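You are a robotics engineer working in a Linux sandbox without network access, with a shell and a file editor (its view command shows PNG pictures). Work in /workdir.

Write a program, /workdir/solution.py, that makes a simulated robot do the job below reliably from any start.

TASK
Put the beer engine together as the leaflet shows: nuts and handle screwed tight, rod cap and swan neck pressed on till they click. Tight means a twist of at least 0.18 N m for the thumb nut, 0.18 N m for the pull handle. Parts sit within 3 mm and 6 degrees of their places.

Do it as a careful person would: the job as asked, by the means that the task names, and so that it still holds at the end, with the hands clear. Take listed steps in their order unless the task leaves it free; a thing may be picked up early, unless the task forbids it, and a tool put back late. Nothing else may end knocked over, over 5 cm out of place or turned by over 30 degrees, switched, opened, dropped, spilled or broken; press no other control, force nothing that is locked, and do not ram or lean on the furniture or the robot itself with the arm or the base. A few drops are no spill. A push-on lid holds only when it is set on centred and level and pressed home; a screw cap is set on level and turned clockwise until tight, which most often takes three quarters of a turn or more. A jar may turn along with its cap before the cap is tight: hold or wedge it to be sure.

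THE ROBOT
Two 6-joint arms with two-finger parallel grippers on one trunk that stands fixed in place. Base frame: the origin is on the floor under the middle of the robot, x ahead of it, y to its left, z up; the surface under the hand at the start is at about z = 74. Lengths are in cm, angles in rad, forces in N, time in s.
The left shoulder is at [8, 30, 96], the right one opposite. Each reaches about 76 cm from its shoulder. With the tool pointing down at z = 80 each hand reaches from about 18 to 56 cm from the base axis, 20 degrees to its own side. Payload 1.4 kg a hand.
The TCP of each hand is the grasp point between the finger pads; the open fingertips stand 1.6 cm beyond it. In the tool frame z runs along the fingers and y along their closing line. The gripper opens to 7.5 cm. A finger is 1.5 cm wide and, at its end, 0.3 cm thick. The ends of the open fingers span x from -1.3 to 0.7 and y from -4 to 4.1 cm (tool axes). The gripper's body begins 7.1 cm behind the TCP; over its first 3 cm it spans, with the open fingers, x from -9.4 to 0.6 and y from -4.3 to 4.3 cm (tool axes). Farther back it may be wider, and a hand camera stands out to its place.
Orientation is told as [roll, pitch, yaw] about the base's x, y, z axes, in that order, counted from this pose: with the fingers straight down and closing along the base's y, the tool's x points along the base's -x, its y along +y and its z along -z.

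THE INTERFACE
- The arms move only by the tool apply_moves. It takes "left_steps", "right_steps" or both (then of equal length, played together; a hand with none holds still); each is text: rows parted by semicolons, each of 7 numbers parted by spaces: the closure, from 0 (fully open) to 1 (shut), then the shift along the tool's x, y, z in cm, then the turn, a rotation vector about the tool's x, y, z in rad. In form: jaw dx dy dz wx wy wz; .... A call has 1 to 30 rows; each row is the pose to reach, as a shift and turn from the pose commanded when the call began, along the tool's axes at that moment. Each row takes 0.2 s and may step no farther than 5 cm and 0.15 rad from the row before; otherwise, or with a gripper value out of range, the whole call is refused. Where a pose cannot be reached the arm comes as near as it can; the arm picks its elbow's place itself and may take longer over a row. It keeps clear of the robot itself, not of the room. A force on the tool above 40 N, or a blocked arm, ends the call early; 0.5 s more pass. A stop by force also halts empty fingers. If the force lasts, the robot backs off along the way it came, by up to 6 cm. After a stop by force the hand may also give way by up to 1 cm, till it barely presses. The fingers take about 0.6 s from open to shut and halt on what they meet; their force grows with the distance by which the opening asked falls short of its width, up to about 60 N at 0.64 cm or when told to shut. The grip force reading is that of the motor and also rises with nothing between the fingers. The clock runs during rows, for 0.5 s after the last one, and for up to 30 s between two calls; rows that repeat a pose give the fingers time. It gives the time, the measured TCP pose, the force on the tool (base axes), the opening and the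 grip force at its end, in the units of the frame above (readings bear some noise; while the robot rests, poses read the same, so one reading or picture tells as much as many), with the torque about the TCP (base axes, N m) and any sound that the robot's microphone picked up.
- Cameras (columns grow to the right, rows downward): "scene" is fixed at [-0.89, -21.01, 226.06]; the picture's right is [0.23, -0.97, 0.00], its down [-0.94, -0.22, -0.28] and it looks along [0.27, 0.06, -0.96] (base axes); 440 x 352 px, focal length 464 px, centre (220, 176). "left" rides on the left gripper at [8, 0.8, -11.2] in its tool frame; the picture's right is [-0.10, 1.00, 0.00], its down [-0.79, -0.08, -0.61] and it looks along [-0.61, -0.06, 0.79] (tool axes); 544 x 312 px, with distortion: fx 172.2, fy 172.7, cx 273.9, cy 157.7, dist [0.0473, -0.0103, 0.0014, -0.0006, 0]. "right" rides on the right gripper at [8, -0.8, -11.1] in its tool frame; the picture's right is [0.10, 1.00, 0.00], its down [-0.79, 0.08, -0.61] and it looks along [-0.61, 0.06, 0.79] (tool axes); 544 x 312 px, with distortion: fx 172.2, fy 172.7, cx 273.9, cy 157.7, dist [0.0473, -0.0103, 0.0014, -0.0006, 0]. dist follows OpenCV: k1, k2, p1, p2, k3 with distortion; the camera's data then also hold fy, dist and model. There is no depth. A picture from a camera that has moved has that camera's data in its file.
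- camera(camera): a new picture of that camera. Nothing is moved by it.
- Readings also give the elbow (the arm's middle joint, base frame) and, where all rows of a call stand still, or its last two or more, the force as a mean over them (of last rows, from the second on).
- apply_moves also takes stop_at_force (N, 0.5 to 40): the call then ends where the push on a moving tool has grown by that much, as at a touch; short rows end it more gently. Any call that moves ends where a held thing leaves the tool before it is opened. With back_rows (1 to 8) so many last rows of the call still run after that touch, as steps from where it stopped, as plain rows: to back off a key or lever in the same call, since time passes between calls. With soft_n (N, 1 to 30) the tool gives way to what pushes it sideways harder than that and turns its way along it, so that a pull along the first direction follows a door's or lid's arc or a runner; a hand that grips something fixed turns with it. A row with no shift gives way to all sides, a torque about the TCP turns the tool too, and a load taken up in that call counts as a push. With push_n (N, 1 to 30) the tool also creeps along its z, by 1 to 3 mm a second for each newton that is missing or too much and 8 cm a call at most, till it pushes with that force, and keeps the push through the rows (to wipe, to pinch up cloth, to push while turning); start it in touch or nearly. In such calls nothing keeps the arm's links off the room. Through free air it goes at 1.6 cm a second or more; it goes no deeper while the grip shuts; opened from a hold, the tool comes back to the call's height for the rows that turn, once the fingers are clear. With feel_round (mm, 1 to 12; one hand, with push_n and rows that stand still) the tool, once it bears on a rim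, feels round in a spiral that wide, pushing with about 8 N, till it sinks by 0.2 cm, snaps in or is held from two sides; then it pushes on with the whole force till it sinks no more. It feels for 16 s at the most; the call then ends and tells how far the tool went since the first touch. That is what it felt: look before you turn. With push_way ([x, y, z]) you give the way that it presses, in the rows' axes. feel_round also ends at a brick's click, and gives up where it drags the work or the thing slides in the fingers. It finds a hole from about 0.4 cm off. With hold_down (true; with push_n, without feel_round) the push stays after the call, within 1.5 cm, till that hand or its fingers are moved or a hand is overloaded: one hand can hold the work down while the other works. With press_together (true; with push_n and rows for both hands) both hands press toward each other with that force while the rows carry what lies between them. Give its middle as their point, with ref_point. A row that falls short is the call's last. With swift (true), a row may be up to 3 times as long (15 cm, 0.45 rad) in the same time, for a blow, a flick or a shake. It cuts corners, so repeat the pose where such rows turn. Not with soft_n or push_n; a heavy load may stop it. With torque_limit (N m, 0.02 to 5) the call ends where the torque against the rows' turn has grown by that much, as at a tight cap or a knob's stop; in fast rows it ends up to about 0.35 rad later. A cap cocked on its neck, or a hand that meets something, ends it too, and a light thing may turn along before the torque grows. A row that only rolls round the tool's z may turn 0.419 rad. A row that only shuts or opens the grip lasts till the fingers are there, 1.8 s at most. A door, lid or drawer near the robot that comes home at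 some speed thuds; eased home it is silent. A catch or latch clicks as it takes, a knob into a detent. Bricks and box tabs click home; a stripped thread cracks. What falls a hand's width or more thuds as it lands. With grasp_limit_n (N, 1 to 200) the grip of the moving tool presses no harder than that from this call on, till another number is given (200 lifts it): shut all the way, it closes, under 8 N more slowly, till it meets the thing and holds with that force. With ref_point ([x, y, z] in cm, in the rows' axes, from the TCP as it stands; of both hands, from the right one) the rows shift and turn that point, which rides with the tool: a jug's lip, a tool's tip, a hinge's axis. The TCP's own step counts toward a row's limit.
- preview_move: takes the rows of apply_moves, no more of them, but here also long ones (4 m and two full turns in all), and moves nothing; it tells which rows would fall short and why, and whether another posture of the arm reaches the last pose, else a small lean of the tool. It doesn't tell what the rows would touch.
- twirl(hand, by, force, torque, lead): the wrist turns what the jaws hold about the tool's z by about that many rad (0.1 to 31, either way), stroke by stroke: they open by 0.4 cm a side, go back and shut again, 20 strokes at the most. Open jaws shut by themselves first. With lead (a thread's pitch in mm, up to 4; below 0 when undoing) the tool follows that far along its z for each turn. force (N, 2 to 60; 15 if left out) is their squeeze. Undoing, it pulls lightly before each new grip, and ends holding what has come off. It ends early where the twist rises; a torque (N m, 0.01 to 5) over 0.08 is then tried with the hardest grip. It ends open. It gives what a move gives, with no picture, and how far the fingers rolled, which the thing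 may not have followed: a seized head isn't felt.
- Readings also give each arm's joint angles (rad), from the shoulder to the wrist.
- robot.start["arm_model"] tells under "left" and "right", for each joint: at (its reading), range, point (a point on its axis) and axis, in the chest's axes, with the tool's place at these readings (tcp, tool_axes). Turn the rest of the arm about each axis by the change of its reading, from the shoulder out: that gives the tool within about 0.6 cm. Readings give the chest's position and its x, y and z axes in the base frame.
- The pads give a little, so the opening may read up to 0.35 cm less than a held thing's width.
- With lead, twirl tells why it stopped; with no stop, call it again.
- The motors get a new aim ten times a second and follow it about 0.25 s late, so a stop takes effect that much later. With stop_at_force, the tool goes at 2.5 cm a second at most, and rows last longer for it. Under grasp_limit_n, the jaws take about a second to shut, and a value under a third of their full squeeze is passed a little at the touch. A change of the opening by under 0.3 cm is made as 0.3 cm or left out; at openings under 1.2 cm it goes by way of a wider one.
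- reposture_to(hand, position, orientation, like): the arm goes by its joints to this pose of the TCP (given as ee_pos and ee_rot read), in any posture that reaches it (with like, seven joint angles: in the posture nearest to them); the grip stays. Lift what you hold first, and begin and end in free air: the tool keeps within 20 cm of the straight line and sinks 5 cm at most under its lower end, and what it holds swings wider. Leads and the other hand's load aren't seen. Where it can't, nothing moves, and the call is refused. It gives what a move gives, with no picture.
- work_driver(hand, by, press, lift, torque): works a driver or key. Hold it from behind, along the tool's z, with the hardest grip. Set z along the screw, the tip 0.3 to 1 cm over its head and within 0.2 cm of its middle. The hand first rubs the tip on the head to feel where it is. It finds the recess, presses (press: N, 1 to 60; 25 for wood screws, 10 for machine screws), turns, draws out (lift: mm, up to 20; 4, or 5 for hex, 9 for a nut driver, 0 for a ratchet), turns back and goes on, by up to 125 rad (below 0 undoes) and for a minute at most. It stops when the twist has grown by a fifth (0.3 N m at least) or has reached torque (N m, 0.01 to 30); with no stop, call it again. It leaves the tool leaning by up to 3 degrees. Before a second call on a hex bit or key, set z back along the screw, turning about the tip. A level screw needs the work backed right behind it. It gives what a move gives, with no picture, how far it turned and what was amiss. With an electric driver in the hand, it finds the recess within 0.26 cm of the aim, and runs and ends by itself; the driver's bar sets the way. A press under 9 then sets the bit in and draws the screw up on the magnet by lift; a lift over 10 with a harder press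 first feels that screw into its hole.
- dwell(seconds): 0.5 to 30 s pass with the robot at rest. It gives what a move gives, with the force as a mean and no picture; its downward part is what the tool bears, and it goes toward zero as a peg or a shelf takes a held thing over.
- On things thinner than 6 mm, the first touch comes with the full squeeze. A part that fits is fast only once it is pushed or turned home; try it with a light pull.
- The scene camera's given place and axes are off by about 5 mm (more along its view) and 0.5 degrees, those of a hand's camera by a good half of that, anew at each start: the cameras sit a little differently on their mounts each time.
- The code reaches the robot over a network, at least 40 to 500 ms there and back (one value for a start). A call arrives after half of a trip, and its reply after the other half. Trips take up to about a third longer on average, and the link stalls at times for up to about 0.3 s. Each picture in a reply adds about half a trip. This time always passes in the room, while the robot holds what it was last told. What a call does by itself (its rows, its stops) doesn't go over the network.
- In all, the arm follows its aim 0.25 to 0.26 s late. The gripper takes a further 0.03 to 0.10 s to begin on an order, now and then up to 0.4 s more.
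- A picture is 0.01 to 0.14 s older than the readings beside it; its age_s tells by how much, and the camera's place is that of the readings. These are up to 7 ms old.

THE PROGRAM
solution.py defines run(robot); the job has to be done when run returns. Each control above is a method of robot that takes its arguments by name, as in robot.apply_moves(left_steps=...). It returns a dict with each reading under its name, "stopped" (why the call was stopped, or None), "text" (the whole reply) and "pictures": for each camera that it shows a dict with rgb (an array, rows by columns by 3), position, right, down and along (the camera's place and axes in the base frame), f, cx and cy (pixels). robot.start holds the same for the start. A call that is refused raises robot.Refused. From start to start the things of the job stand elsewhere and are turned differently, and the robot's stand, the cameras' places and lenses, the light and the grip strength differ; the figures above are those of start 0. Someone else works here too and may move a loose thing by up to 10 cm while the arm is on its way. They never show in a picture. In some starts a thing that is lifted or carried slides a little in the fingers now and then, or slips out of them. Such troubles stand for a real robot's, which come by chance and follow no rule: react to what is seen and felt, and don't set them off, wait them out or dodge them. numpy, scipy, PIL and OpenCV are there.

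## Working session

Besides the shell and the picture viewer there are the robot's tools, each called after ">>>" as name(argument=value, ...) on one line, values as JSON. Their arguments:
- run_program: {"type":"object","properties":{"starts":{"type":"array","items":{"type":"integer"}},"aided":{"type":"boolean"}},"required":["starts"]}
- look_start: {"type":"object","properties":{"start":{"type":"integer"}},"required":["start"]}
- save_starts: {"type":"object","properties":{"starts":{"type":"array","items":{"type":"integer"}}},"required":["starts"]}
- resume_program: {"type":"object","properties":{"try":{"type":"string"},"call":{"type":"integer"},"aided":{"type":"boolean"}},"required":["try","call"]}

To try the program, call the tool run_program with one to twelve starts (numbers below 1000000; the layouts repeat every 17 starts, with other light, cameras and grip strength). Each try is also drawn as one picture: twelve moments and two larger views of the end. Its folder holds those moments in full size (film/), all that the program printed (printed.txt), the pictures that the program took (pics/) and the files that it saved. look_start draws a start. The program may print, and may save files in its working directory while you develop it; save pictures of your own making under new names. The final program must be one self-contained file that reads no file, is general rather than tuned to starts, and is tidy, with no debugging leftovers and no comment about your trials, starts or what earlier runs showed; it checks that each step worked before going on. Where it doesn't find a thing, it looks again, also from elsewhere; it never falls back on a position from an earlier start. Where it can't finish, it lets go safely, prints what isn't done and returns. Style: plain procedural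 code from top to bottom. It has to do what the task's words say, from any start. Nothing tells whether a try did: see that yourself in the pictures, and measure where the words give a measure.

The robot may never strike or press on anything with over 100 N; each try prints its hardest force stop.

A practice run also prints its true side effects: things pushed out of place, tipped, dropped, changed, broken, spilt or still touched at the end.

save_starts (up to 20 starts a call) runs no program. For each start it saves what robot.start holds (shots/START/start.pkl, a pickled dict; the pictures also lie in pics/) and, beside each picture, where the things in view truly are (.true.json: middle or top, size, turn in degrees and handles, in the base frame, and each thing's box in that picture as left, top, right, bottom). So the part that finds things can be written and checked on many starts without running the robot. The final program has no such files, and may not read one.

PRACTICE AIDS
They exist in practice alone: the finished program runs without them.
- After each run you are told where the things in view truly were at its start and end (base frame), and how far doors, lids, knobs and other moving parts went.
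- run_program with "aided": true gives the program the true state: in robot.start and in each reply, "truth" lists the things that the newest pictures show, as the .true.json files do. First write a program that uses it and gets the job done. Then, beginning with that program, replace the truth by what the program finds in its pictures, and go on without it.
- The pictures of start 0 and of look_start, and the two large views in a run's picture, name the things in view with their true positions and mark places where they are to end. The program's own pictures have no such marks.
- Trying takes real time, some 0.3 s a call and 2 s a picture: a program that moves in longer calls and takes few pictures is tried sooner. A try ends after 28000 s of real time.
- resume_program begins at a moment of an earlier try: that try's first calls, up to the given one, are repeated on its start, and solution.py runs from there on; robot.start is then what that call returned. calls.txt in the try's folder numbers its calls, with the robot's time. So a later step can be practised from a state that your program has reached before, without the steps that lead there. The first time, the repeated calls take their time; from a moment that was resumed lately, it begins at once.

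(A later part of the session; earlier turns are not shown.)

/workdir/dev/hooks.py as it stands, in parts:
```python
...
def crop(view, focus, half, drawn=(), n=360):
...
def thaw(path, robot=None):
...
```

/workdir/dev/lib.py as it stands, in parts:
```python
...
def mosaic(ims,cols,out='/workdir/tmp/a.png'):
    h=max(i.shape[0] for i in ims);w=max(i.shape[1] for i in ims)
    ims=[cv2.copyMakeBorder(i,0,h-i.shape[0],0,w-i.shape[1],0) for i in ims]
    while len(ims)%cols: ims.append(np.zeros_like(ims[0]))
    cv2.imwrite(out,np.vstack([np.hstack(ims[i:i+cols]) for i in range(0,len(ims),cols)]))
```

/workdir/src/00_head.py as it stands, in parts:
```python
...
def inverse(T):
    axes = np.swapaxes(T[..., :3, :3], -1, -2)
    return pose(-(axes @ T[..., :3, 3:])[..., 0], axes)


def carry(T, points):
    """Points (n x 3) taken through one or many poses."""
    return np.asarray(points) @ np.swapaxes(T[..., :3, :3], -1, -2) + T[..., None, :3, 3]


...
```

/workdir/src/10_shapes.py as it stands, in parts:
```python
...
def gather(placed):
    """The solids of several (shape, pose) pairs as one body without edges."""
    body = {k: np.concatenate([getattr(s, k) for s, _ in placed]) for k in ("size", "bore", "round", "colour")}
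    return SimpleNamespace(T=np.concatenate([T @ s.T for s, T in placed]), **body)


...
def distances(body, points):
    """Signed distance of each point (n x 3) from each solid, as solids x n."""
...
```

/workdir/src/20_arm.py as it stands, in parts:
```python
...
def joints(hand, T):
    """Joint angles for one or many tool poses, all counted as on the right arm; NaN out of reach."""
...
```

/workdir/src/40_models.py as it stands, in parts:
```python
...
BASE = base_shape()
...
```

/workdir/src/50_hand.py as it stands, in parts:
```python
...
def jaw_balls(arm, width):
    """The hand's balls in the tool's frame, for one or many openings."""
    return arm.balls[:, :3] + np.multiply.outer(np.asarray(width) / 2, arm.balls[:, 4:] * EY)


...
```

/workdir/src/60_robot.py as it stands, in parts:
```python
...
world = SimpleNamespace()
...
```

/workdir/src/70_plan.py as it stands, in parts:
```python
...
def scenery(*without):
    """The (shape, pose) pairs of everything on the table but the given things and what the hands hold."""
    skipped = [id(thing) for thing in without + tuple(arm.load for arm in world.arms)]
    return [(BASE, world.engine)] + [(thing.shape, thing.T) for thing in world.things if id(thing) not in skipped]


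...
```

```bash
cd /workdir; cat src/80_handle.py src/85_seat.py; cat dev/hooks.py dev/steps.py dev/m_run.py dev/build.py dev/lg.py dev/sn.py dev/lib.py
```

```text
# ---------------------------------------------------------------- taking and carrying parts

CAMERA_PLAY = np.array([0.12, 0.12, 0.12, 0.004, 0.004, 0.004])
IN_HAND_PLAY = np.array([0.15, 0.04, 0.15, 0.015, 0.05, 0.015])
SEATED_PLAY = np.array([0.08, 0.08, 0.08, 0.006, 0.006, 0.015])


def centre_of(part):
    return pose(carry(part.T, [part.kind.middle])[0])


def sight(view, part, play):
    """Finds a resting part near where it is thought to be. A small miss is mostly the arm's own."""
    found = fit([(view, cover(view, part))], part.shape, part.T, centre_of(part), play, 5, True)
    back = pose((carry(part.T, [part.kind.middle]) - carry(found.T, [part.kind.middle]))[0] * (0.7, 0.7, 1))
    part.T, view.T, view.arm.stand = back @ found.T, back @ view.T, back @ view.arm.stand
    return found


def take(part, move):
    """Looks at a part, grips it as planned and lifts it."""
    arm, wide = move.arm, min(move.width + 1.4, OPEN)
    arm.stand, relative = arm.base, inverse(part.T) @ move.take
    before = pose(move.approach) @ move.take
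    above = pose([(*(back * move.approach[:2]), up) for up in (7, 5, 3, 0) for back in (0, 0.6, 1.2)]) @ before
    travel(arm, above[np.argmax(ease(arm, above, wide, obstacles(), 1.5) > 0.5)], wide)
    lean = 0.025 if part.sunk else 0.008
    found = sight(look(arm), part, (0.7, 0.7, 0.3, lean, lean, 0.1))
    travel(arm, pose(move.approach) @ part.T @ relative)
    sight(look(arm), part, np.hstack([found.play, 0.06 * np.eye(6, 3)]))
    goal = part.T @ relative
    glide(arm, goal, 0.9)
    settle(arm, goal, 0.15, 1)
    set_jaws(arm, 0, grasp_limit_n=part.kind.squeeze)
    if not -0.45 < arm.width - move.width < 0.25:
        raise Trouble(f"the hand shut to {arm.width} cm on the {part.name}")
    arm.load, part.in_hand = part, inverse(move.G)
    glide(arm, pose(move.lift) @ goal, 1.2)
    part.sunk = 0


def check_load(arm, view):
    """Finds how the part truly sits in the hand."""
    part = arm.load
    found = fit([(view, cover(view, part))], part.shape, view.tool @ part.in_hand, view.tool, IN_HAND_PLAY, 4, True)
    part.in_hand = inverse(view.tool) @ found.T
    return found


def locate(view, play):
    """Corrects where a view was taken from by the engine in it; without play, as a new sighting."""
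    if play is None:
        camera = sight_engine(view)
    else:
        found = fit([(view, cover(view, BASE))], BASE, world.engine, pose(view.tool[:3, 3]), play, 3)
        camera = world.engine @ inverse(found.T) @ view.T if found.score > 0.25 else None
    if camera is not None:
        view.T, view.tool = camera, camera @ inverse(view.arm.mount)
        view.hands[0] = view.hands[0][0], view.tool


def measure(arm, support=None, afresh=False, bearing=False):
    """Finds both hands, the held part and what it is to sit on, all against the engine, in two new pictures.

    A hand that bears on something bends away from its readings, so its calibration stays as it is.
    """
    part, views = arm.load, [look(arm), look(other(arm))]
    locate(views[0], None if afresh else CAMERA_PLAY * (1, 1, 2.5 if bearing else 1, 1, 1, 1))
    if afresh:
        locate(views[1], None)
    views[1].hands[1] = views[0].hands[0]
    part.T = fit([(view, cover(view, part)) for view in views], part.shape, views[0].tool @ part.in_hand, views[0].tool,
                 IN_HAND_PLAY * (2.2 if afresh else 1.5 if bearing else 0.7), 4, True).T
    frame = pose(part.T[:3, 3])

    def play(slot, T, doubt):
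        out = np.zeros((6, 28))
        out[:, 6 * slot:6 * slot + 6] = untwist(inverse(frame) @ moved(frame, T, 1e-3 * np.diag(doubt))).T / 1e-3
        return out

    cameras = [play(slot, view.tool, 0.5 * CAMERA_PLAY) for slot, view in enumerate(views)]
    bodies = [(part, cameras[0] + play(2, views[0].tool, 0.6 * IN_HAND_PLAY))]
    if support:
        bodies.append((support, play(3, centre_of(support), SEATED_PLAY)))
    pairs, columns = [], iter(np.eye(28)[24:])
    for view, camera in zip(views, cameras):
        pairs.append((view, cover(view, BASE), BASE, world.engine, -camera))
        pairs += [(view, cover(view, thing), thing.shape, thing.T,
                   own - camera + np.outer(ray_play(view, thing.shape, thing.T, frame), next(columns)))
                  for thing, own in bodies]
    found = refine(pairs, frame, np.zeros(28), (2.5, 1.6, 1.4))
    for view, camera in zip(views, cameras):
        view.tool = moved(view.tool, frame, camera @ found.x)
        view.T = view.tool @ view.arm.mount
        if not bearing:
            view.arm.stand = view.tool @ inverse(now(view.arm)) @ view.arm.stand
    for thing, own in bodies:
        thing.T = moved(thing.T, frame, own @ found.x)
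    part.in_hand = inverse(views[0].tool) @ part.T
    found.views = views
    return found


def put_down(part, move):
    """Sets the held part on the table and lets go."""
    arm = move.arm
    check_load(arm, look(arm))
    goal = move.place @ inverse(part.in_hand)
    travel(arm, shift(z=2) @ goal)
    glide(arm, shift(z=0.5) @ goal)
    settle(arm, shift(z=0.5) @ goal, 0.12, 1)
    glide(arm, shift(z=-0.1) @ goal, 0.3)
    let_go(arm, move, 1.2)
    part.T = move.place


def let_go(arm, move, wider):
    arm.load = None
    set_jaws(arm, min(move.width + wider, OPEN))
    glide(arm, pose(move.back) @ now(arm), 1.0)


# ---------------------------------------------------------------- seating parts

def target(step, move, gap):
    """The pose of the part when it is the gap short of its seat."""
    off = np.zeros(3)
    if step.support:
        off = (carry(step.support.T, [step.mate]) - carry(world.engine @ step.support.seat, [step.mate]))[0] * (1, 1, 0)
    return pose(off + gap * step.axis) @ move.place


def hold_at(arm, place):
    """The tool pose that puts the held part at a pose."""
    return place @ inverse(arm.load.in_hand)


def gap_of(step, move, T):
    return (T - move.place)[:3, 3] @ step.axis


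def bring(part, step, move):
    """Carries the part to before its seat and posts the other hand as a watcher."""
    arm, first = move.arm, step.entries[0]
    check_load(arm, look(arm))
    tools = [hold_at(arm, target(step, move, gap)) for gap in (first, first + 3, 0)]
    post_watcher(other(arm), part, target(step, move, first), tools)
    arm.stand = arm.base
    travel(arm, hold_at(arm, target(step, move, first + 1.5)))
    measure(arm, step.support, afresh=True)


def line_up(step, move, gap, within=0.12, rounds=3):
    """Brings the held part straight before its seat, by what both cameras show."""
    arm = move.arm
    for _ in range(rounds):
        goal = hold_at(arm, target(step, move, gap))
        glide(arm, goal, 0.8)
        settle(arm, goal, 0.2, 1)
        measure(arm, step.support)
        error = miss(arm.load.T, target(step, move, gap))
        if length(np.cross(error[:3], step.axis)) < within and length(error[3:]) < 0.02:
            return


def advance(step, move, gap, aside=(0, 0, 0), pitch=0.12):
    """Moves the held part along its way toward the gap, leg by leg, until it is there or held up."""
    arm = move.arm
    start = gap_of(step, move, now(arm) @ arm.load.in_hand)
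    gaps_on = np.linspace(start, gap, int(abs(start - gap) / pitch) + 2)[1:]
    for leg in np.array_split(gaps_on, int(abs(start - gap) / 1.3) + 1):
        send(arm, [pose(aside) @ hold_at(arm, target(step, move, g)) for g in leg])
        if gap_of(step, move, now(arm) @ arm.load.in_hand) > leg[-1] + 0.4:
            return


def insert(part, step, move):
    """Leads the part past each place where it has to enter, with light touches, and on to its seat."""
    arm, chance = move.arm, np.random.default_rng(3)
    line_up(step, move, step.entries[0] + 0.3)
    for entry in step.entries + [0]:
        aside = np.zeros(3)
        for attempt in range(14):
            if gap_of(step, move, part.T) > entry + 0.6:
                advance(step, move, entry + 0.2, aside, 0.3)
            advance(step, move, entry - (0.55 if entry else 0.3), aside)
            measure(arm, step.support, bearing=True)
            gap = gap_of(step, move, part.T)
            if gap < (entry - 0.17 if entry else step.home):
                break
            line_up(step, move, gap + 0.3, rounds=1)
            aside = np.cross(chance.normal(0, min(0.02 * attempt, 0.12), 3), step.axis)
        else:
            raise Trouble(f"the {part.name} does not go in")
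    return gap


# ================================================================ DEV LAYER
import os, pickle, time, traceback, copy
np.set_printoptions(precision=2, suppress=True, linewidth=200)
DEV = SimpleNamespace(n=0, t=0, log=None, truth={}, t0=time.time(), snaps=0, quiet=False)
BOSS=[(57.4,-13),(52.5,16),(51.6,17.2),(63,8),(58.5,3),(62,-3),(57.5,8),(56.5,-2),(60,7),(62.5,-2),(57.5,3),(57,-13),(56,1),(57,7),(62.5,9),(62.5,-12),(62.5,-13)]

def note(*a):
    if DEV.log is None: DEV.log = open('log.txt', 'a')
    print(f'[{DEV.n} {DEV.t:.0f}s {time.time()-DEV.t0:.0f}r]', *a, file=DEV.log, flush=True)

def six(T):
    v = untwist(T); return f'{v[:3]} {np.degrees(v[3:]).round(1)}'

def eng(T):
    L = inverse(world.engine) @ T
    return f'{L[:3,3]} z{np.degrees(L[:2,2]).round(1)} yaw{np.degrees(heading(L)):.1f}'

def keep_truth(r):
    tr = r.get('truth') if isinstance(r, dict) else None
    if tr:
        tr = tr['things'] if isinstance(tr, dict) else tr
        DEV.last = tr
        for name in {t['name'] for t in tr}:
            new = [t for t in tr if t['name'] == name]
            old = DEV.truth.get(name, [])
            if name == 'thumb nut' and len(new) == 1 and old:
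                old = sorted(old, key=lambda t: -length(np.array(t['centre']) - new[0]['centre']))
                if len(old) == 2 or length(np.array(old[0]['centre']) - new[0]['centre']) > 1: new = new + old[:1]
            DEV.truth[name] = new

def truth_of(part):
    c = centre_of(part)[:3, 3]
    ts = [t for t in getattr(DEV, 'last', []) if t['name'] == part.name]
    if not ts: return ''
    t = min(ts, key=lambda t: length(t['centre'] - c))
    return f"est-true {c - t['centre']} true tilt {t['tilt']} yaw {t['yaw']} (est {np.degrees(heading(part.T)):.0f}) z {t['foot_top_z']}"

_call = call
def call(name, **a):
    r = _call(name, **a)
    DEV.n += 1; DEV.t = r.get('t', DEV.t); keep_truth(r)
    if name != 'camera':
        side = 'left' if 'left_steps' in a or a.get('hand') == 'left' else 'right'; arm = world.arms[side == 'right']
        opts = {k: v for k, v in a.items() if not k.endswith('_steps')}
        rows = a.get(side + '_steps', '').count(';') + 1
        extra = [l for l in r['text'].split('\n') if l.strip() and not l.startswith(('t:', 'left_', 'right_', 'chest')) and 'joints allow' not in l]
        if not DEV.quiet or r['stopped']:
            note('  .', side[0], rows, opts or '', 'at', (inverse(world.engine) @ now(arm))[:3, 3] if hasattr(world, 'engine') else '', 'F', arm.force.round().astype(int), 'w', arm.width, r['stopped'] or '', ' '.join(extra)[:260])
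    return r

_prepare = prepare
def prepare(picture):
    v = _prepare(picture); v.picture = picture; return v

def crop(view, focus, half, drawn=(), n=360):
    eye = view.T[:3, 3]; d = unit(focus - eye); r = unit(np.cross(d, EZ)); dn = np.cross(d, r); D = length(focus - eye)
    g = np.linspace(-half, half, n); P = focus + g[None, :, None] * r + g[:, None, None] * dn
    uv = project(view, P).astype('f4')
    im = cv2.remap(view.picture['rgb'][:, :, ::-1], uv[..., 0], uv[..., 1], cv2.INTER_LANCZOS4)
    im = np.ascontiguousarray((255 * (im / 255.) ** .7).astype('u1'))
    for k, (body, T, cov) in enumerate(drawn):
        _, pts, _, _ = seen_edges(view, body, T, cov)
        for p in pts:
            w = (p - eye) * D / ((p - eye) @ d); u, v = (np.array([w @ r, w @ dn]) / half + 1) / 2 * (n - 1)
            if 0 <= u < n - 1 and 0 <= v < n - 1: im[int(v):int(v)+2, int(u):int(u)+2] = [(0, 255, 0), (0, 255, 255), (255, 0, 255), (255, 255, 0)][k % 4]
    return im

def snap(tag, views, focus, half, things=()):
    os.makedirs('snaps', exist_ok=True)
    ims = [crop(v, focus, half, [(BASE, world.engine, cover(v, BASE)) if t is BASE else (t.shape, t.T, cover(v, t)) for t in things if t is not None]) for v in views]
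    im = np.ascontiguousarray(np.hstack(ims)); cv2.putText(im, f'{DEV.n} {tag}', (3, 13), 0, .45, (0, 255, 0), 1)
    DEV.snaps += 1
    cv2.imwrite(f'snaps/{DEV.n:04d}_{DEV.snaps%10}_{tag.replace(" ", "_")}.jpg', im, [1, 92])

def freeze(obj):
    class P(pickle.Pickler):
        def persistent_id(self, o):
            return ids.get(id(o))
    ids = {id(world.robot): ('robot',), id(BASE): ('BASE',), id(PEG_BOARD): ('PEG_BOARD',), id(PARTS_BLOCK): ('PARTS_BLOCK',)}
    for name, k in KINDS.items(): ids[id(k)] = ('kind', name); ids[id(k.shape)] = ('shape', name)
    def gather_views(o):
        if isinstance(o, (list, tuple)): [gather_views(x) for x in o]
        elif isinstance(o, dict): [gather_views(x) for x in o.values()]
        elif hasattr(o, 'slant'):
            for f in ('rgb', 'gx', 'gy', 'slant'): ids[id(getattr(o, f))] = ('none',)
    gather_views(obj); gather_views(list(vars(world).values()))
    import io; b = io.BytesIO(); P(b).dump(obj); return b.getvalue()

def thaw(path, robot=None):
    class U(pickle.Unpickler):
        def persistent_load(self, k):
            return {'robot': lambda: robot, 'none': lambda: None, 'kind': lambda: KINDS[k[1]], 'shape': lambda: KINDS[k[1]].shape}.get(k[0], lambda: globals()[k[0]])()
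    d = U(open(path, 'rb')).load()
    vars(world).clear(); vars(world).update(d['world']); DEV.n = d['n']; DEV.truth = d.get('truth', {}); DEV.last = d.get('last', [])
    def mend(o):
        if isinstance(o, (list, tuple)): [mend(x) for x in o]
        elif isinstance(o, dict): [mend(x) for x in o.values()]
        elif hasattr(o, 'slant') and o.slant is None:
            v = _prepare(o.picture)
            for f in ('rgb', 'gx', 'gy', 'slant'): setattr(o, f, getattr(v, f))
    for a in world.arms: vars(a).setdefault('synced', 9)
    mend(d); return d

def keep(tag, **extra):
    os.makedirs('ck', exist_ok=True)
    open(f'ck/{DEV.n:04d}_{tag.replace(" ", "_")}.pkl', 'wb').write(freeze(dict(world=vars(world), n=DEV.n, truth=DEV.truth, last=getattr(DEV, 'last', []), **extra)))

def true_T(t):
    n=t['name']; c=np.array(t['centre'],float); R=spin(EZ,t['yaw']*DEG)
    if n in ('peg board', 'parts block'): return pose((c[0],c[1],74))@R
    k=KINDS[n]
    if n=='pivot pin': R=R@SIDEWAYS
    elif t['tilt']>20: R=R@spin(EY,-t['tilt']*DEG)
    return pose(c)@R@pose(-k.middle)

def things_of(truth):
    out=[]
    for t in truth:
        k=KINDS.get(t['name'])
        out.append(SimpleNamespace(name=t['name'],kind=k,shape=k.shape if k else (PEG_BOARD if t['name']=='peg board' else PARTS_BLOCK),T=true_T(t),placed=False,luck={},sunk={'swan neck':1.8,'pull handle':1.4}.get(t['name'],0)))
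    return out

def wrap_fn(name, after):
    if name not in globals(): return
    f = globals()[name]
    def g(*a, **k):
        r = f(*a, **k); after(r, *a, **k); return r
    globals()[name] = g

def _sight(r, view, part, *a, **k):
    note('sight', part.name, f'score {r.score:.2f}', r.counts, 'x', r.x.round(1), 'stand', (view.arm.stand @ inverse(view.arm.base))[:3, 3], truth_of(part))
    snap('sight ' + part.name, [view], centre_of(part)[:3, 3], max(2.5, .7 * part.kind.span.max()), [part])
    keep('v sight ' + part.name, views=[view], part=part)
wrap_fn('sight', _sight)
wrap_fn('sight_engine', lambda r, view: note('engine seen', view.arm.side, None if r is None else six(inverse(view.T) @ r)))

def _load(r, arm, view):
    part = arm.load; part.T = view.tool @ part.in_hand
    note('load', part.name, f'score {r.score:.2f}', r.counts, 'x', r.x, truth_of(part))
    snap('load ' + part.name, [view], centre_of(part)[:3, 3], max(2.5, .7 * part.kind.span.max()), [part])
    keep('v load ' + part.name, views=[view], part=part)
wrap_fn('check_load', _load)

def _measure(r, arm, support=None, *a, **k):
    part = arm.load
    note('measure', part.name, eng(part.T), 'scores', r.scores, r.counts, 'x', np.abs(r.x[:24]).reshape(4, 6).max(1).round(1), truth_of(part), ('| sup ' + eng(support.T)) if support else '')
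    snap('measure ' + part.name, r.views, part.T[:3, 3], max(4, .55 * part.kind.span[:2].max()), [part, BASE, support])
    keep('v measure ' + part.name, views=r.views, part=part, support=support)
wrap_fn('measure', _measure)

def _plan(m, part, *a, **k):
    T = inverse(world.engine) @ m.place @ m.G
    note('PLAN', part.name, m.arm.side, f'score {m.score:.2f} final {m.final} width {m.width} tilt {np.degrees(np.arccos(np.clip(-T[2,2],-1,1))):.0f} az {np.degrees(np.arctan2(-T[0,2],T[1,2])):.0f} G', m.G[:3, 3])
wrap_fn('plan_move', _plan)
import glob
def dev_begin(robot, layout):
    world.robot = robot
    world.arms = [new_arm(side, robot.start) for side in ('left', 'right')]
    world.engine = world.guess = pose((*BOSS[layout], 74)) @ spin(EZ, -90 * DEG)
    world.errors, world.doubt, world.sightings = np.zeros(36), np.eye(36), {}
    world.things = [SimpleNamespace(name='unknown', placed=False, shape=shape([], unseen=box(15, 100, -90, 90, 74, 96, GLASS) + box(66, 100, -90, 90, 74, 101, GLASS)), T=np.eye(4))]
    keep_truth(robot.start)
    views = []
    for arm in world.arms:
        first = look(arm, robot.start['pictures'][arm.side])
        mine = engine_views(arm, 4, (24, 30, 37), (30, 42, 55, 68))
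        find_mount(arm, [first] + mine)
        park(arm)
        views += mine + [look(arm)]
    for v in views * 2:
        sight_engine(v); calibrate()
    world.things = things_of([t for ts in DEV.truth.values() for t in ts])
    for arm in world.arms:
        for v in engine_views(arm, 3, (22, 30, 40), (10, 20)):
            sight_engine(v); calibrate()
        park(arm)
    note('calibrated', len(world.sightings), 'engine', world.engine[:3, 3], np.degrees(heading(world.engine)), [(np.degrees(a.offsets), a.base[:3, 3]) for a in world.arms])
    keep('calibrated')

def job_steps():
    S = lambda name, seat, entries, wider, support=None, mate=None, leans=(0,): SimpleNamespace(name=name, seat=seat, entries=entries, wider=wider, on=support, mate=mate, leans=leans)
    return [S('sealing ring', shift(z=3.75), [0], .6), S('inlet poppet', shift(z=2.37), [1.15], .6), S('pump cylinder', shift(z=2.57), [0.95], .8),
            S('piston', shift(z=3.8), [6.27], .8, 'pump cylinder', (0, 0, 7.5)), S('cylinder head', shift(z=10.07), [5.7, 2.54], .8),
            S('thumb nut', shift(0, STUD, 11.45), [1.16], .7), S('thumb nut', shift(0, -STUD, 11.45), [1.16], .7),
            S('gland bush', shift(z=10.47), [5.3, 2.9, 0.98], .7, 'piston', (0, 0, 11)), S('rocker arm', shift(POST, 0, 13.4), [2.48], .7),
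            S('rod cap', shift(z=14.3), [1.47], .7, 'piston', (0, 0, 11.9)), S('pivot pin', shift(POST, 2.39, 14.74) @ SIDEWAYS, [4.35], .7),
            S('drip catcher', shift(TRAY, 0, 2.07), [0.62], .7, leans=(0, 5, 10, 15, 20)), S('swan neck', shift(OUTLET, 0, 10.77), [1.8], .8, 'cylinder head', (OUTLET, 0, 2.5)),
            S('pump clip', shift(POST, 0, 15.75), [2.8, 1.15], .7, 'rocker arm', (0, 0, 3.5), leans=(0, 5, 10)), S('pull handle', shift(POST, 0, 16.9), [1.65], .7, 'rocker arm', (0, 0, 5))]

def dev_pick(k):
    step = job_steps()[k]
    step.support = next((t for t in world.things if t.name == step.on), None)
    part = [t for t in world.things if t.name == step.name and not t.placed][0]
    calibrate(); part.seat = step.seat; seat = world.engine @ step.seat; step.axis = seat[:3, 2]; step.home = HOME.get(step.name, 0.17)
    seats = [(seat @ shift(y=-2.8) @ spin(EX, a * DEG) @ shift(y=2.8), 1 - a / 25) for a in step.leans]
    while True:
        for a in world.arms: a.stand = a.base
        move = plan_move(part, seats, (step.entries[0] + 1.5) * step.axis, step.wider)
        take(part, move)
        if move.final: break
        put_down(part, move)
    return part, step, move

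def dev_after(part, step, move):
    part.placed = True; part.T = part.T if part.name != 'sealing ring' else world.engine @ shift(z=2.07)
    views = [look(other(move.arm)), look(move.arm)]
    note('after', part.name, truth_of(part))
    snap('after ' + part.name, views, centre_of(part)[:3, 3], 6)
    keep('v after', views=views, part=part)


HOME = {'piston': 1.5}
def dev_step(k, d=None):
    if d and 'move' in d: part, step, move = d['part'], d['step'], d['move']; step.home = HOME.get(step.name, 0.17)
    else:
        part, step, move = dev_pick(k)
        bring(part, step, move)
        keep(f'brought {k}', part=part, step=step, move=move)
    if k == 0: line_up(step, move, 0)
    else:
        gap = insert(part, step, move); note('SEATED', part.name, gap, eng(part.T))
        keep(f'seated {k}', part=part, step=step, move=move)
        glide(move.arm, hold_at(move.arm, target(step, move, gap)))
    let_go(move.arm, move, step.wider)
    dev_after(part, step, move)
    keep(f'done {k}')
exec(open('/workdir/dev/steps.py').read())
def run(robot):
    try:
        d = None
        if RESUME: d = thaw(glob.glob('/workdir/runs/' + RESUME)[0], robot)
        else: dev_begin(robot, LAYOUT)
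        for k in range(FIRST, LAST + 1):
            dev_step(k, d); d = None
    except Exception:
        note(traceback.format_exc()); print(traceback.format_exc()[-300:])
#!/usr/bin/env python3
# build.py            -> final solution (src only)
# build.py main.py [K=V ...] -> src + dev hooks + that main
import sys,glob
s=''.join(open(f).read() for f in sorted(glob.glob('/workdir/src/*.py')))
if len(sys.argv)>1:
    s+=open('/workdir/dev/hooks.py').read()+'\n'+''.join(f"{a.split('=')[0]} = {a.split('=',1)[1]}\n" for a in sys.argv[2:])+open(sys.argv[1]).read()
compile(s,'solution.py','exec'); open('/workdir/solution.py','w').write(s); print(len(s.split('\n')),'lines')
#!/usr/bin/env python3
# lg.py run [from] [to] [all] : compact log
import sys,glob,re
run=glob.glob(f'/workdir/runs/{int(sys.argv[1]):03d}_*')[0]; a=int(sys.argv[2]) if len(sys.argv)>2 else 0; b=int(sys.argv[3]) if len(sys.argv)>3 else 1e9; al=len(sys.argv)>4
for l in open(run+'/log.txt'):
    m=re.match(r'\[(\d+) (\d+)s \d+r\] (.*)',l)
    if not m:
        if l.strip() and not l.startswith('    '): print(l.rstrip()[:150])
        continue
    n=int(m[1]); t=m[3]
    if not a<=n<=b or t.startswith('engine seen') and 'None' not in t: continue
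    if t.startswith('  .') and not al and not re.search(r'w [\d.]+ +\S',t): continue
    t=re.sub(r' yaw -?[\d.]+ \(est -?\d+\)','',t); t=re.sub(r' x \[[^\]]*\]','',t); t=re.sub(r'\] \[[\d ]+\]',']',t)
    t=re.sub(r' +',' ',t).replace('[ ','[').replace(' ]',']').replace('0.','.').replace('measure ','m ').replace('est-true','e-t').replace('true tilt','tt').replace('scores','sc')
    print(n,t[:230])
#!/usr/bin/env python3
# sn.py run from to [pattern] [scale] -> tmp/a.png mosaic of snaps
import sys,glob,cv2,numpy as np,os
run=glob.glob(f'/workdir/runs/{int(sys.argv[1]):03d}_*')[0]; a,b=int(sys.argv[2]),int(sys.argv[3]); pat=sys.argv[4] if len(sys.argv)>4 else ''; sc=float(sys.argv[5]) if len(sys.argv)>5 else 1
fs=[f for f in sorted(glob.glob(run+'/snaps/*.jpg')) if a<=int(os.path.basename(f)[:4])<=b and pat in os.path.basename(f)]
tiles=[]
for f in fs:
    im=cv2.imread(f); tiles+=[im[:,i:i+360] for i in range(0,im.shape[1],360)]
cols=4 if len(tiles)<=16 else 6
while len(tiles)%cols: tiles.append(np.zeros_like(tiles[0]))
im=np.vstack([np.hstack(tiles[i:i+cols]) for i in range(0,len(tiles),cols)])
if cols==6: sc*=.75
cv2.imwrite('/workdir/tmp/a.png',cv2.resize(im,None,fx=sc,fy=sc,interpolation=cv2.INTER_AREA)); print(len(fs),im.shape)
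# offline: src + hooks
import glob,pickle,json,time,sys
for f in sorted(glob.glob('/workdir/src/*.py')): exec(compile(open(f).read(),f,'exec'))
exec(open('/workdir/dev/hooks.py').read())
note=lambda *a: print(*a)
keep=lambda *a,**k: None
def mosaic(ims,cols,out='/workdir/tmp/a.png'):
    h=max(i.shape[0] for i in ims);w=max(i.shape[1] for i in ims)
    ims=[cv2.copyMakeBorder(i,0,h-i.shape[0],0,w-i.shape[1],0) for i in ims]
    while len(ims)%cols: ims.append(np.zeros_like(ims[0]))
    cv2.imwrite(out,np.vstack([np.hstack(ims[i:i+cols]) for i in range(0,len(ims),cols)]))
```

View /workdir/tmp/leaflet.png

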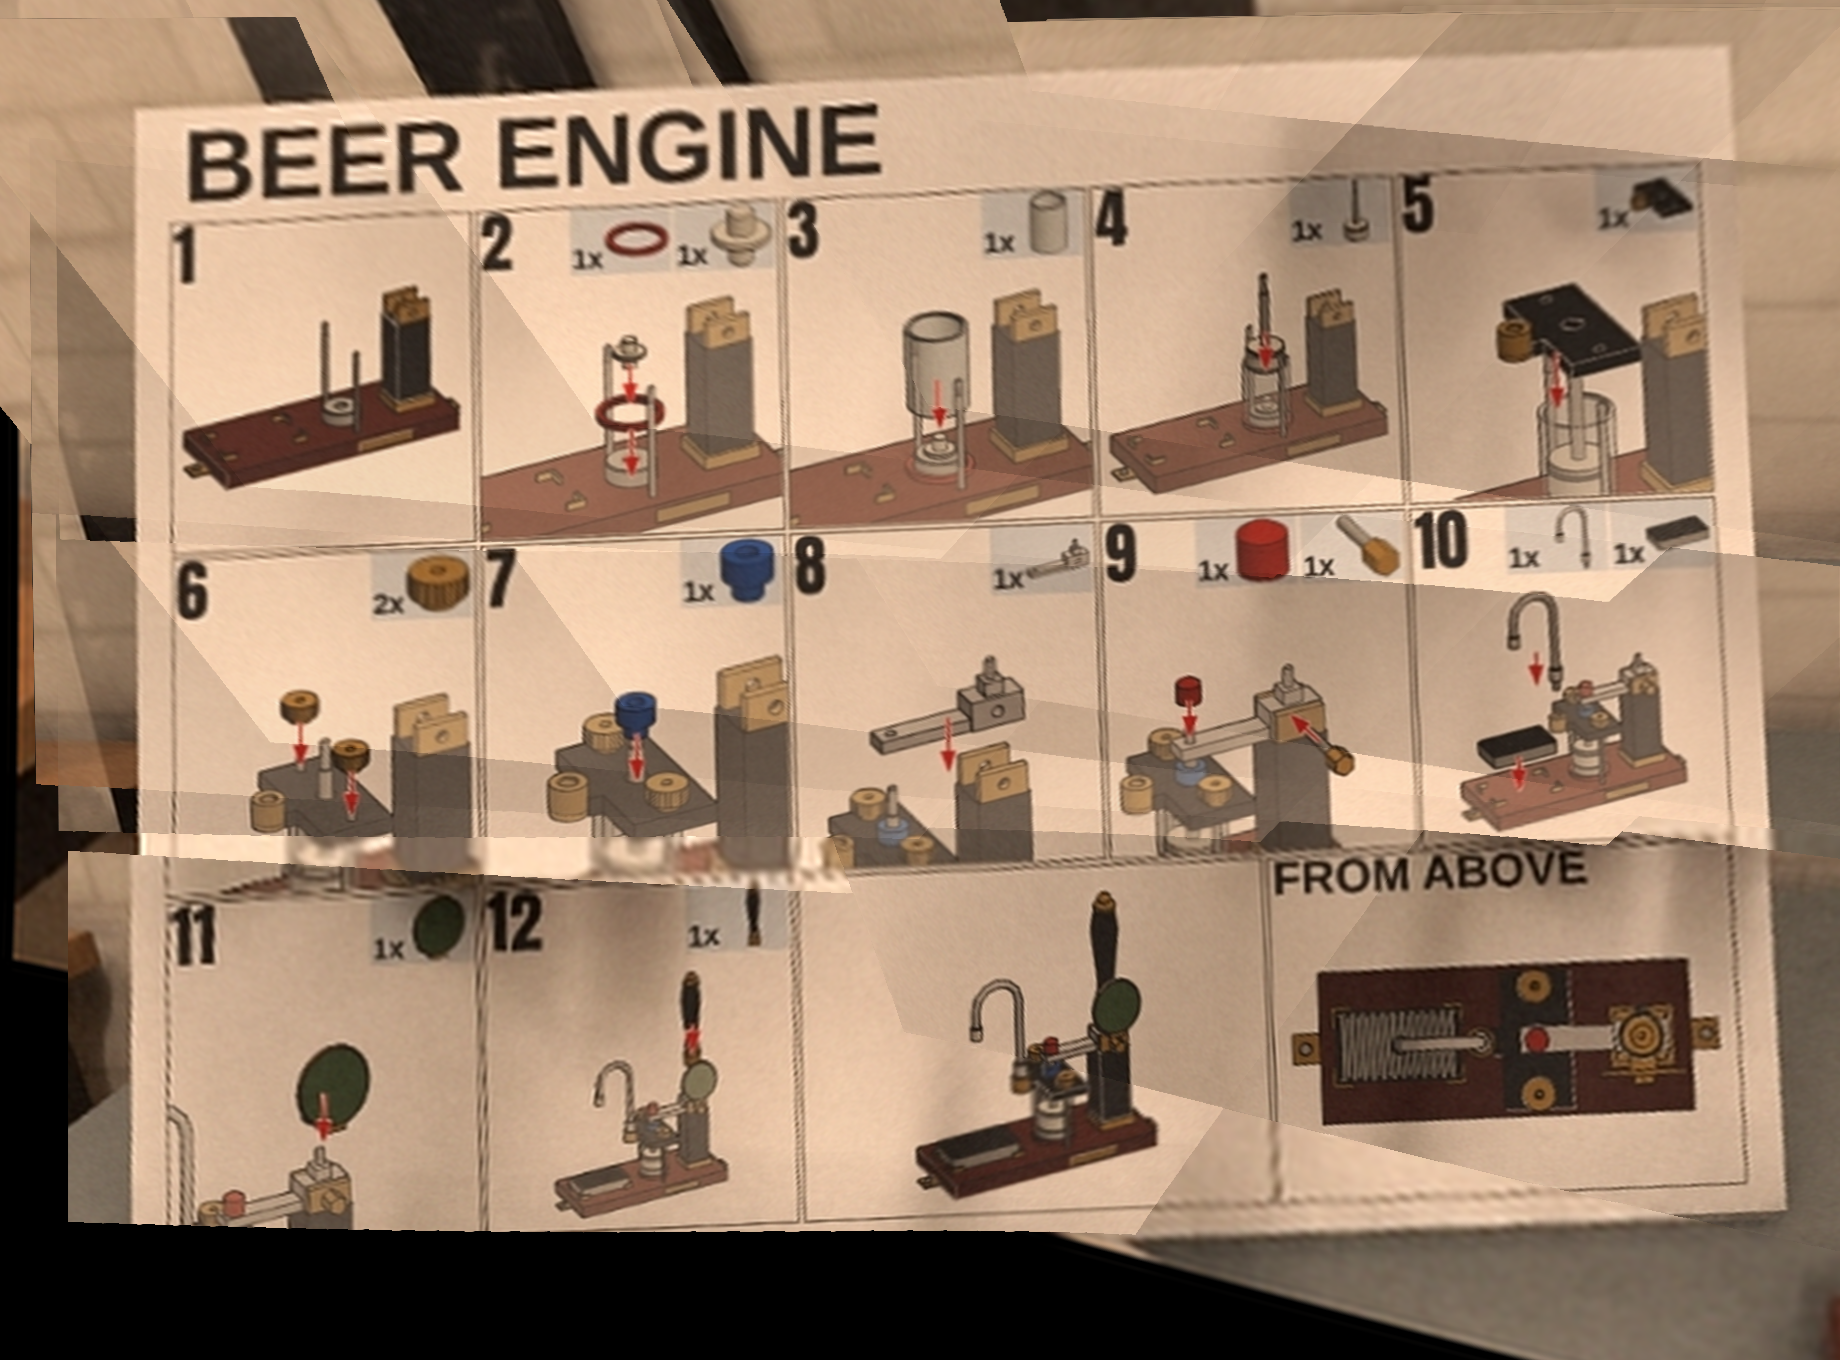

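```bash
cd /workdir; python3 dev/lg.py 17 80 110 | cut -c1-200; python3 dev/sn.py 17 80 100; ls runs/017_start7; tail -30 runs/017_start7/printed.txt | cut -c1-300
```

```text
83 m inlet poppet [-.09 -.01 3.68] z[-. .1] yaw25.1 sc [.54 .39 .52 .38] e-t [.14 .8 -.01] tt 1 z [77.6, 8.4] 
86 m inlet poppet [-.05 .02 3.22] z[.2 -.1] yaw25.1 sc [.54 .41 .53 .35] e-t [.17 .85 .03] tt 1 z [77.2, 79.9] 
90 m inlet poppet [-.04 .06 2.89] z[1.3 .9] yaw25.2 sc [.53 .42 .52 .35] e-t [.12 .82 -.] tt 1 z [76.8, 79.6] 
93 m inlet poppet [-.05 .05 3.1] z[1. .3] yaw25.4 sc [.56 .37 .52 .23] e-t [.2 .83 .01] tt 0 z [77.1, 79.8] 
97 m inlet poppet [-.04 .04 3.35] z[-.2 .6] yaw25.2 sc [.56 .41 .51 .3] e-t [.2 .75 -.04] tt 1 z [77.3, 8.0] 
101 m inlet poppet [-.03 .06 3.59] z[-.2 .2] yaw25.2 sc [.55 .4 .52 .39] e-t [.11 .74 -.] tt 1 z [77.5, 8.3] 
105 m inlet poppet [-. .07 3.29] z[-.9 -.1] yaw25.2 sc [.57 .4 .51 .3] e-t [.11 .83 -.] tt 1 z [77.2, 8.0] 
108 m inlet poppet [-.06 -.02 3.55] z[-.3 -.5] yaw24.8 sc [.53 .45 .52 .28] e-t [.12 .77 -.14] tt 1 z [77.6, 8.4] 
  File "solution.py", line 1587, in run
  File "<string>", line 67, in dev_step
  File "solution.py", line 1418, in insert
<run_path>.Trouble: the inlet poppet does not go in
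5 (1080, 1440, 3)
calls.txt
ck
film
film.png
log.txt
pics
printed.txt
snaps
solution.py
most recent call last):
  File "solution.py", line 1587, in run
    dev_step(k, d); d = None
    ~~~~~~~~^^^^^^
  File "<string>", line 67, in dev_step
  File "solution.py", line 1418, in insert
    raise Trouble(f"the {part.name} does not go in")
<run_path>.Trouble: the inlet poppet does not go in
```

View /workdir/tmp/a.png

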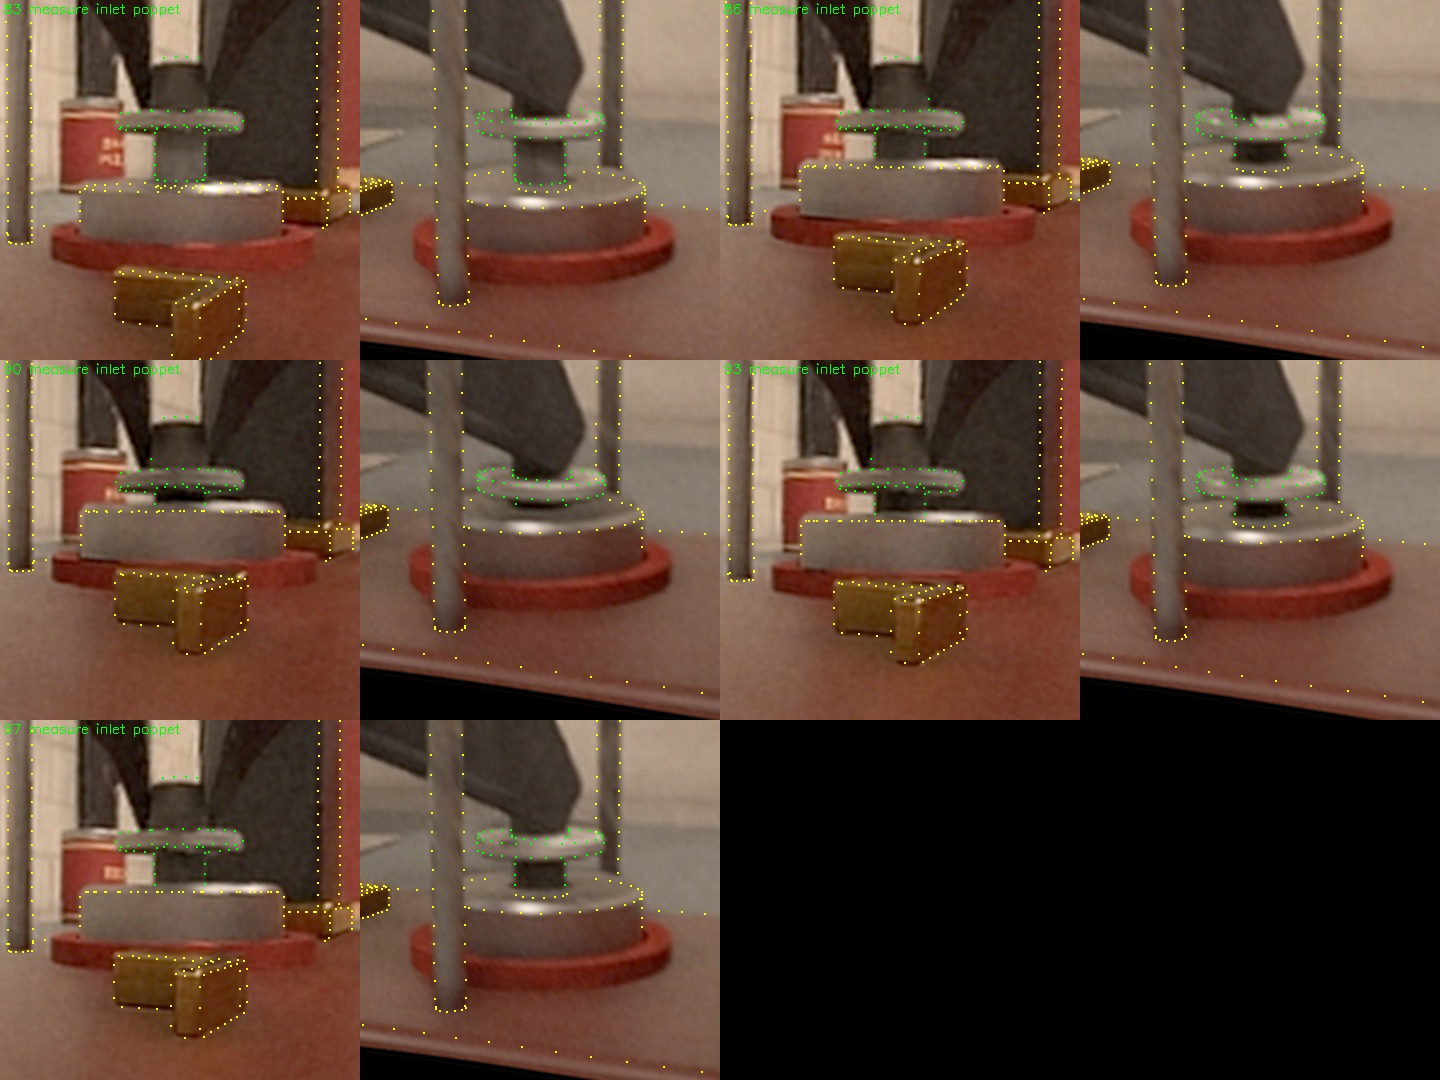

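```bash
cd /workdir; sed -i "s/.replace('0.','.')/.replace(' 0.',' .').replace('[0.','[.').replace('-0.','-.')/" dev/lg.py; python3 dev/lg.py 17 80 150 all | cut -c1-170 | sed 's/inlet poppet//' | head -70
```

```text
81  . l 1 at [-.75 -.37 6.44] F [0 0 -1] w 1.17 
83 m  [-.09 -.01 3.68] z[-. .1] yaw25.1 sc [.54 .39 .52 .38] e-t [.14 .8 -.01] tt 1 z [77.6, 80.4] 
84  . l 6 at [-.69 -.38 5.86] F [0 0 1] w 1.17 
86 m  [-.05 .02 3.22] z[.2 -.1] yaw25.1 sc [.54 .41 .53 .35] e-t [.17 .85 .03] tt 1 z [77.2, 79.9] 
87  . l 2 at [-.77 -.37 5.55] F [0 0 4] w 1.17 
88  . l 6 at [-.76 -.31 5.34] F [-8 4 14] w 1.17 
90 m  [-.04 .06 2.89] z[1.3 .9] yaw25.2 sc [.53 .42 .52 .35] e-t [.12 .82 -.] tt 1 z [76.8, 79.6] 
91  . l 1 at [-.82 -.26 5.81] F [3 -1 1] w 1.17 
93 m  [-.05 .05 3.1] z[1. .3] yaw25.4 sc [.56 .37 .52 .23] e-t [.2 .83 .01] tt 0 z [77.1, 79.8] 
94  . l 2 at [-.9 -.31 5.76] F [-5 3 16] w 1.17 
95  . l 8 at [-.81 -.39 5.68] F [-10 7 22] w 1.17 
97 m  [-.04 .04 3.35] z[-.2 .6] yaw25.2 sc [.56 .41 .51 .3] e-t [.2 .75 -.04] tt 1 z [77.3, 80.0] 
98  . l 1 at [-.71 -.35 6.2] F [4 -2 -2] w 1.17 
99  . l 1 at [-.81 -.28 6.3] F [1 -2 1] w 1.17 
101 m  [-.03 .06 3.59] z[-.2 .2] yaw25.2 sc [.55 .4 .52 .39] e-t [.11 .74 -.] tt 1 z [77.5, 80.3] 
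102  . l 4 at [-.74 -.36 5.92] F [-5 2 8] w 1.17 
103  . l 10 at [-.78 -.35 5.67] F [-8 5 17] w 1.17 
105 m  [-. .07 3.29] z[-.9 -.1] yaw25.2 sc [.57 .4 .51 .3] e-t [.11 .83 -.] tt 1 z [77.2, 80.0] 
106  . l 1 at [-.73 -.37 6.41] F [5 -2 -3] w 1.17 
108 m  [-.06 -.02 3.55] z[-.3 -.5] yaw24.8 sc [.53 .45 .52 .28] e-t [.12 .77 -.14] tt 1 z [77.6, 80.4] 
109  . l 4 at [-.86 -.44 5.74] F [-3 0 2] w 1.17 
110  . l 8 at [-.93 -.37 5.47] F [-6 3 9] w 1.17 
112 m  [-.04 .02 2.98] z[-.4 -.4] yaw24.9 sc [.57 .44 .52 .26] e-t [.16 .75 -.11] tt 1 z [77.0, 79.8] 
113  . l 1 at [-.84 -.43 6.28] F [4 -2 -2] w 1.2 
115 m  [-.05 -.05 3.56] z[-.3 -.7] yaw24.9 sc [.54 .46 .52 .32] e-t [.18 .76 -.03] tt 2 z [77.5, 80.3] 
116  . l 4 at [-.68 -.46 5.55] F [-2 1 2] w 1.17 
117  . l 6 at [-.75 -.34 5.31] F [-7 4 10] w 1.17 
119 m  [.05 .08 2.77] z[-1.3 -.6] yaw25.2 sc [.55 .51 .52 .28] e-t [.21 .78 -.02] tt 1 z [76.7, 79.5] 
120  . l 1 at [-.8 -.32 5.88] F [1 -2 -1] w 1.17 
122 m  [-.05 -.02 3.] z[-.4 -.3] yaw25.1 sc [.52 .49 .52 .19] e-t [.12 .77 -.19] tt 1 z [77.1, 79.9] 
123  . l 2 at [-.71 -.45 5.7] F [-4 3 2] w 1.17 
124  . l 7 at [-.79 -.4 5.28] F [-3 1 2] w 1.17 
126 m  [-.03 -.02 2.7] z[-.3 .1] yaw25.0 sc [.56 .52 .53 .28] e-t [.13 .74 .01] tt 1 z [76.7, 79.4] 
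127  . l 1 at [-.77 -.41 5.97] F [0 -1 -1] w 1.17 
129 m  [-.04 -.02 3.22] z[.2 .] yaw25.0 sc [.54 .51 .52 .25] e-t [.13 .74 -.07] tt 1 z [77.2, 80.0] 
130  . l 3 at [-.86 -.38 5.7] F [-2 1 2] w 1.17 
131  . l 7 at [-.77 -.31 5.25] F [-4 3 3] w 1.17 
133 m  [.05 .05 2.64] z[-.5 -.5] yaw24.8 sc [.57 .41 .53 .21] e-t [.18 .77 -.05] tt 1 z [76.6, 79.3] 
134  . l 1 at [-.77 -.37 5.79] F [0 -1 -2] w 1.17 
136 m  [-.05 -.03 2.93] z[.1 -.1] yaw24.8 sc [.52 .52 .52 .21] e-t [.12 .75 -.06] tt 1 z [77.0, 79.7] 
137  . l 8 at [-.64 -.4 5.28] F [-2 1 3] w 1.17 
139 m  [.03 .05 2.65] z[-.2 -.2] yaw24.8 sc [.55 .4 .53 .22] e-t [.2 .78 -.04] tt 1 z [76.6, 79.3] 
140  . l 1 at [-.8 -.37 5.82] F [2 -1 -1] w 1.17 
142 m  [-.03 -.05 2.96] z[.1 -.] yaw24.8 sc [.54 .52 .52 .23] e-t [.2 .83 -.13] tt 1 z [77.0, 79.8] 
143  . l 8 at [-.72 -.34 5.31] F [-1 0 2] w 1.17 
145 m  [.05 .03 2.64] z[-.3 -.1] yaw24.9 sc [.55 .42 .53 .22] e-t [.18 .77 -.05] tt 1 z [76.6, 79.3] 
146  . l 1 at [-.88 -.33 5.84] F [3 -2 -1] w 1.17 
148 m  [-.01 -.05 2.94] z[.1 -.2] yaw24.8 sc [.52 .51 .52 .21] e-t [.19 .81 -.05] tt 1 z [77.0, 79.7] 
149  . l 8 at [-.81 -.36 5.33] F [-1 0 1] w 1.17 
  File "solution.py", line 1587, in run
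  File "<string>", line 67, in dev_step
  File "solution.py", line 1418, in insert
<run_path>.Trouble: the  does not go in
```

```bash
cd /workdir; ls runs/017_start7/ck | head -40; ls runs/017_start7/film; cat > tmp/t1.py <<'E'
exec(open('/workdir/dev/lib.py').read())
ims=[]
for n in ('0083','0090','0097','0133'):
    d=thaw(glob.glob(f'/workdir/runs/017_start7/ck/{n}_v_measure*')[0])
    v=d['views'][0]; arm=v.arm
    E=inverse(world.engine)
    print(n,'tool',(E@v.tool)[:3,3],'z',(E@v.tool)[:3,2],'cam',(E@v.T)[:3,3], 'q',joints(arm.side,arm.read))
    c=carry(v.tool,jaw_balls(arm,1.2)); D=distances(gather(scenery(d['part'])),c)-arm.balls[:,3]
    i,j=np.unravel_index(D.argmin(),D.shape); print('closest',D.min(),arm.balls[j],carry(E,[c[j]]))
    k=np.argsort(D.min(0))[:6]; print(D.min(0)[k],k,len(c))
    w=d['views'][1]
    ims.append(crop(w,v.T[:3,3],7,[(BASE,world.engine,None)],500))
mosaic(ims,2)
E
OMP_NUM_THREADS=1 python3 tmp/t1.py
```

```text
0083_v_measure_inlet_poppet.pkl
0086_v_measure_inlet_poppet.pkl
0090_v_measure_inlet_poppet.pkl
0093_v_measure_inlet_poppet.pkl
0097_v_measure_inlet_poppet.pkl
0101_v_measure_inlet_poppet.pkl
0105_v_measure_inlet_poppet.pkl
0108_v_measure_inlet_poppet.pkl
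0112_v_measure_inlet_poppet.pkl
0115_v_measure_inlet_poppet.pkl
0119_v_measure_inlet_poppet.pkl
0122_v_measure_inlet_poppet.pkl
0126_v_measure_inlet_poppet.pkl
0129_v_measure_inlet_poppet.pkl
0133_v_measure_inlet_poppet.pkl
0136_v_measure_inlet_poppet.pkl
0139_v_measure_inlet_poppet.pkl
0142_v_measure_inlet_poppet.pkl
0145_v_measure_inlet_poppet.pkl
0148_v_measure_inlet_poppet.pkl
0151_v_measure_inlet_poppet.pkl
0155_v_measure_inlet_poppet.pkl
0159_v_measure_inlet_poppet.pkl
0162_v_measure_inlet_poppet.pkl
0165_v_measure_inlet_poppet.pkl
0168_v_measure_inlet_poppet.pkl
0171_v_measure_inlet_poppet.pkl
0174_v_measure_inlet_poppet.pkl
0178_v_measure_inlet_poppet.pkl
0181_v_measure_inlet_poppet.pkl
00_106s.png
01_113s.png
02_127s.png
03_133s.png
04_140s.png
05_148s.png
06_167s.png
07_177s.png
08_188s.png
09_198s.png
10_221s.png
11_223s.png
0083 tool [-0.82 -0.31  6.44] z [ 0.81  0.39 -0.44] cam [-13.62  -5.45   4.19] q [-0.41  0.93  1.56 -0.37 -0.67  0.35]
closest 0.4624441862106323 [  8.6    0.82 -12.04   1.5    0.  ] [[-14.39  -5.77   4.03]]
[0.46 1.27 1.5  1.62 1.67 1.79] [177 136 128 138 130 118] 181
0090 tool [-0.77 -0.24  5.67] z [ 0.81  0.39 -0.44] cam [-13.55  -5.43   3.46] q [-0.41  0.96  1.55 -0.38 -0.67  0.34]
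closest -0.2623025178909302 [  8.6    0.82 -12.04   1.5    0.  ] [[-14.32  -5.76   3.31]]
[-0.26  1.05  1.06  1.15  1.15  1.25] [177   8   9  18  19   6] 181
0097 tool [-0.84 -0.26  6.1 ] z [ 0.82  0.39 -0.42] cam [-13.55  -5.45   3.51] q [-0.4   0.95  1.57 -0.43 -0.68  0.32]
closest -0.23006069660186768 [  8.6    0.82 -12.04   1.5    0.  ] [[-14.32  -5.78   3.34]]
[-0.23  1.43  1.51  1.51  1.6   1.6 ] [177 136   9   8  19  18] 181
0133 tool [-0.71 -0.29  5.44] z [ 0.8   0.38 -0.46] cam [-13.59  -5.37   3.54] q [-0.41  0.95  1.54 -0.35 -0.66  0.37]
closest -0.15896999835968018 [  8.6    0.82 -12.04   1.5    0.  ] [[-14.37  -5.7    3.41]]
[-0.16  0.78  0.81  0.88  0.91  0.97] [177   8   9  18  19   6] 181
```

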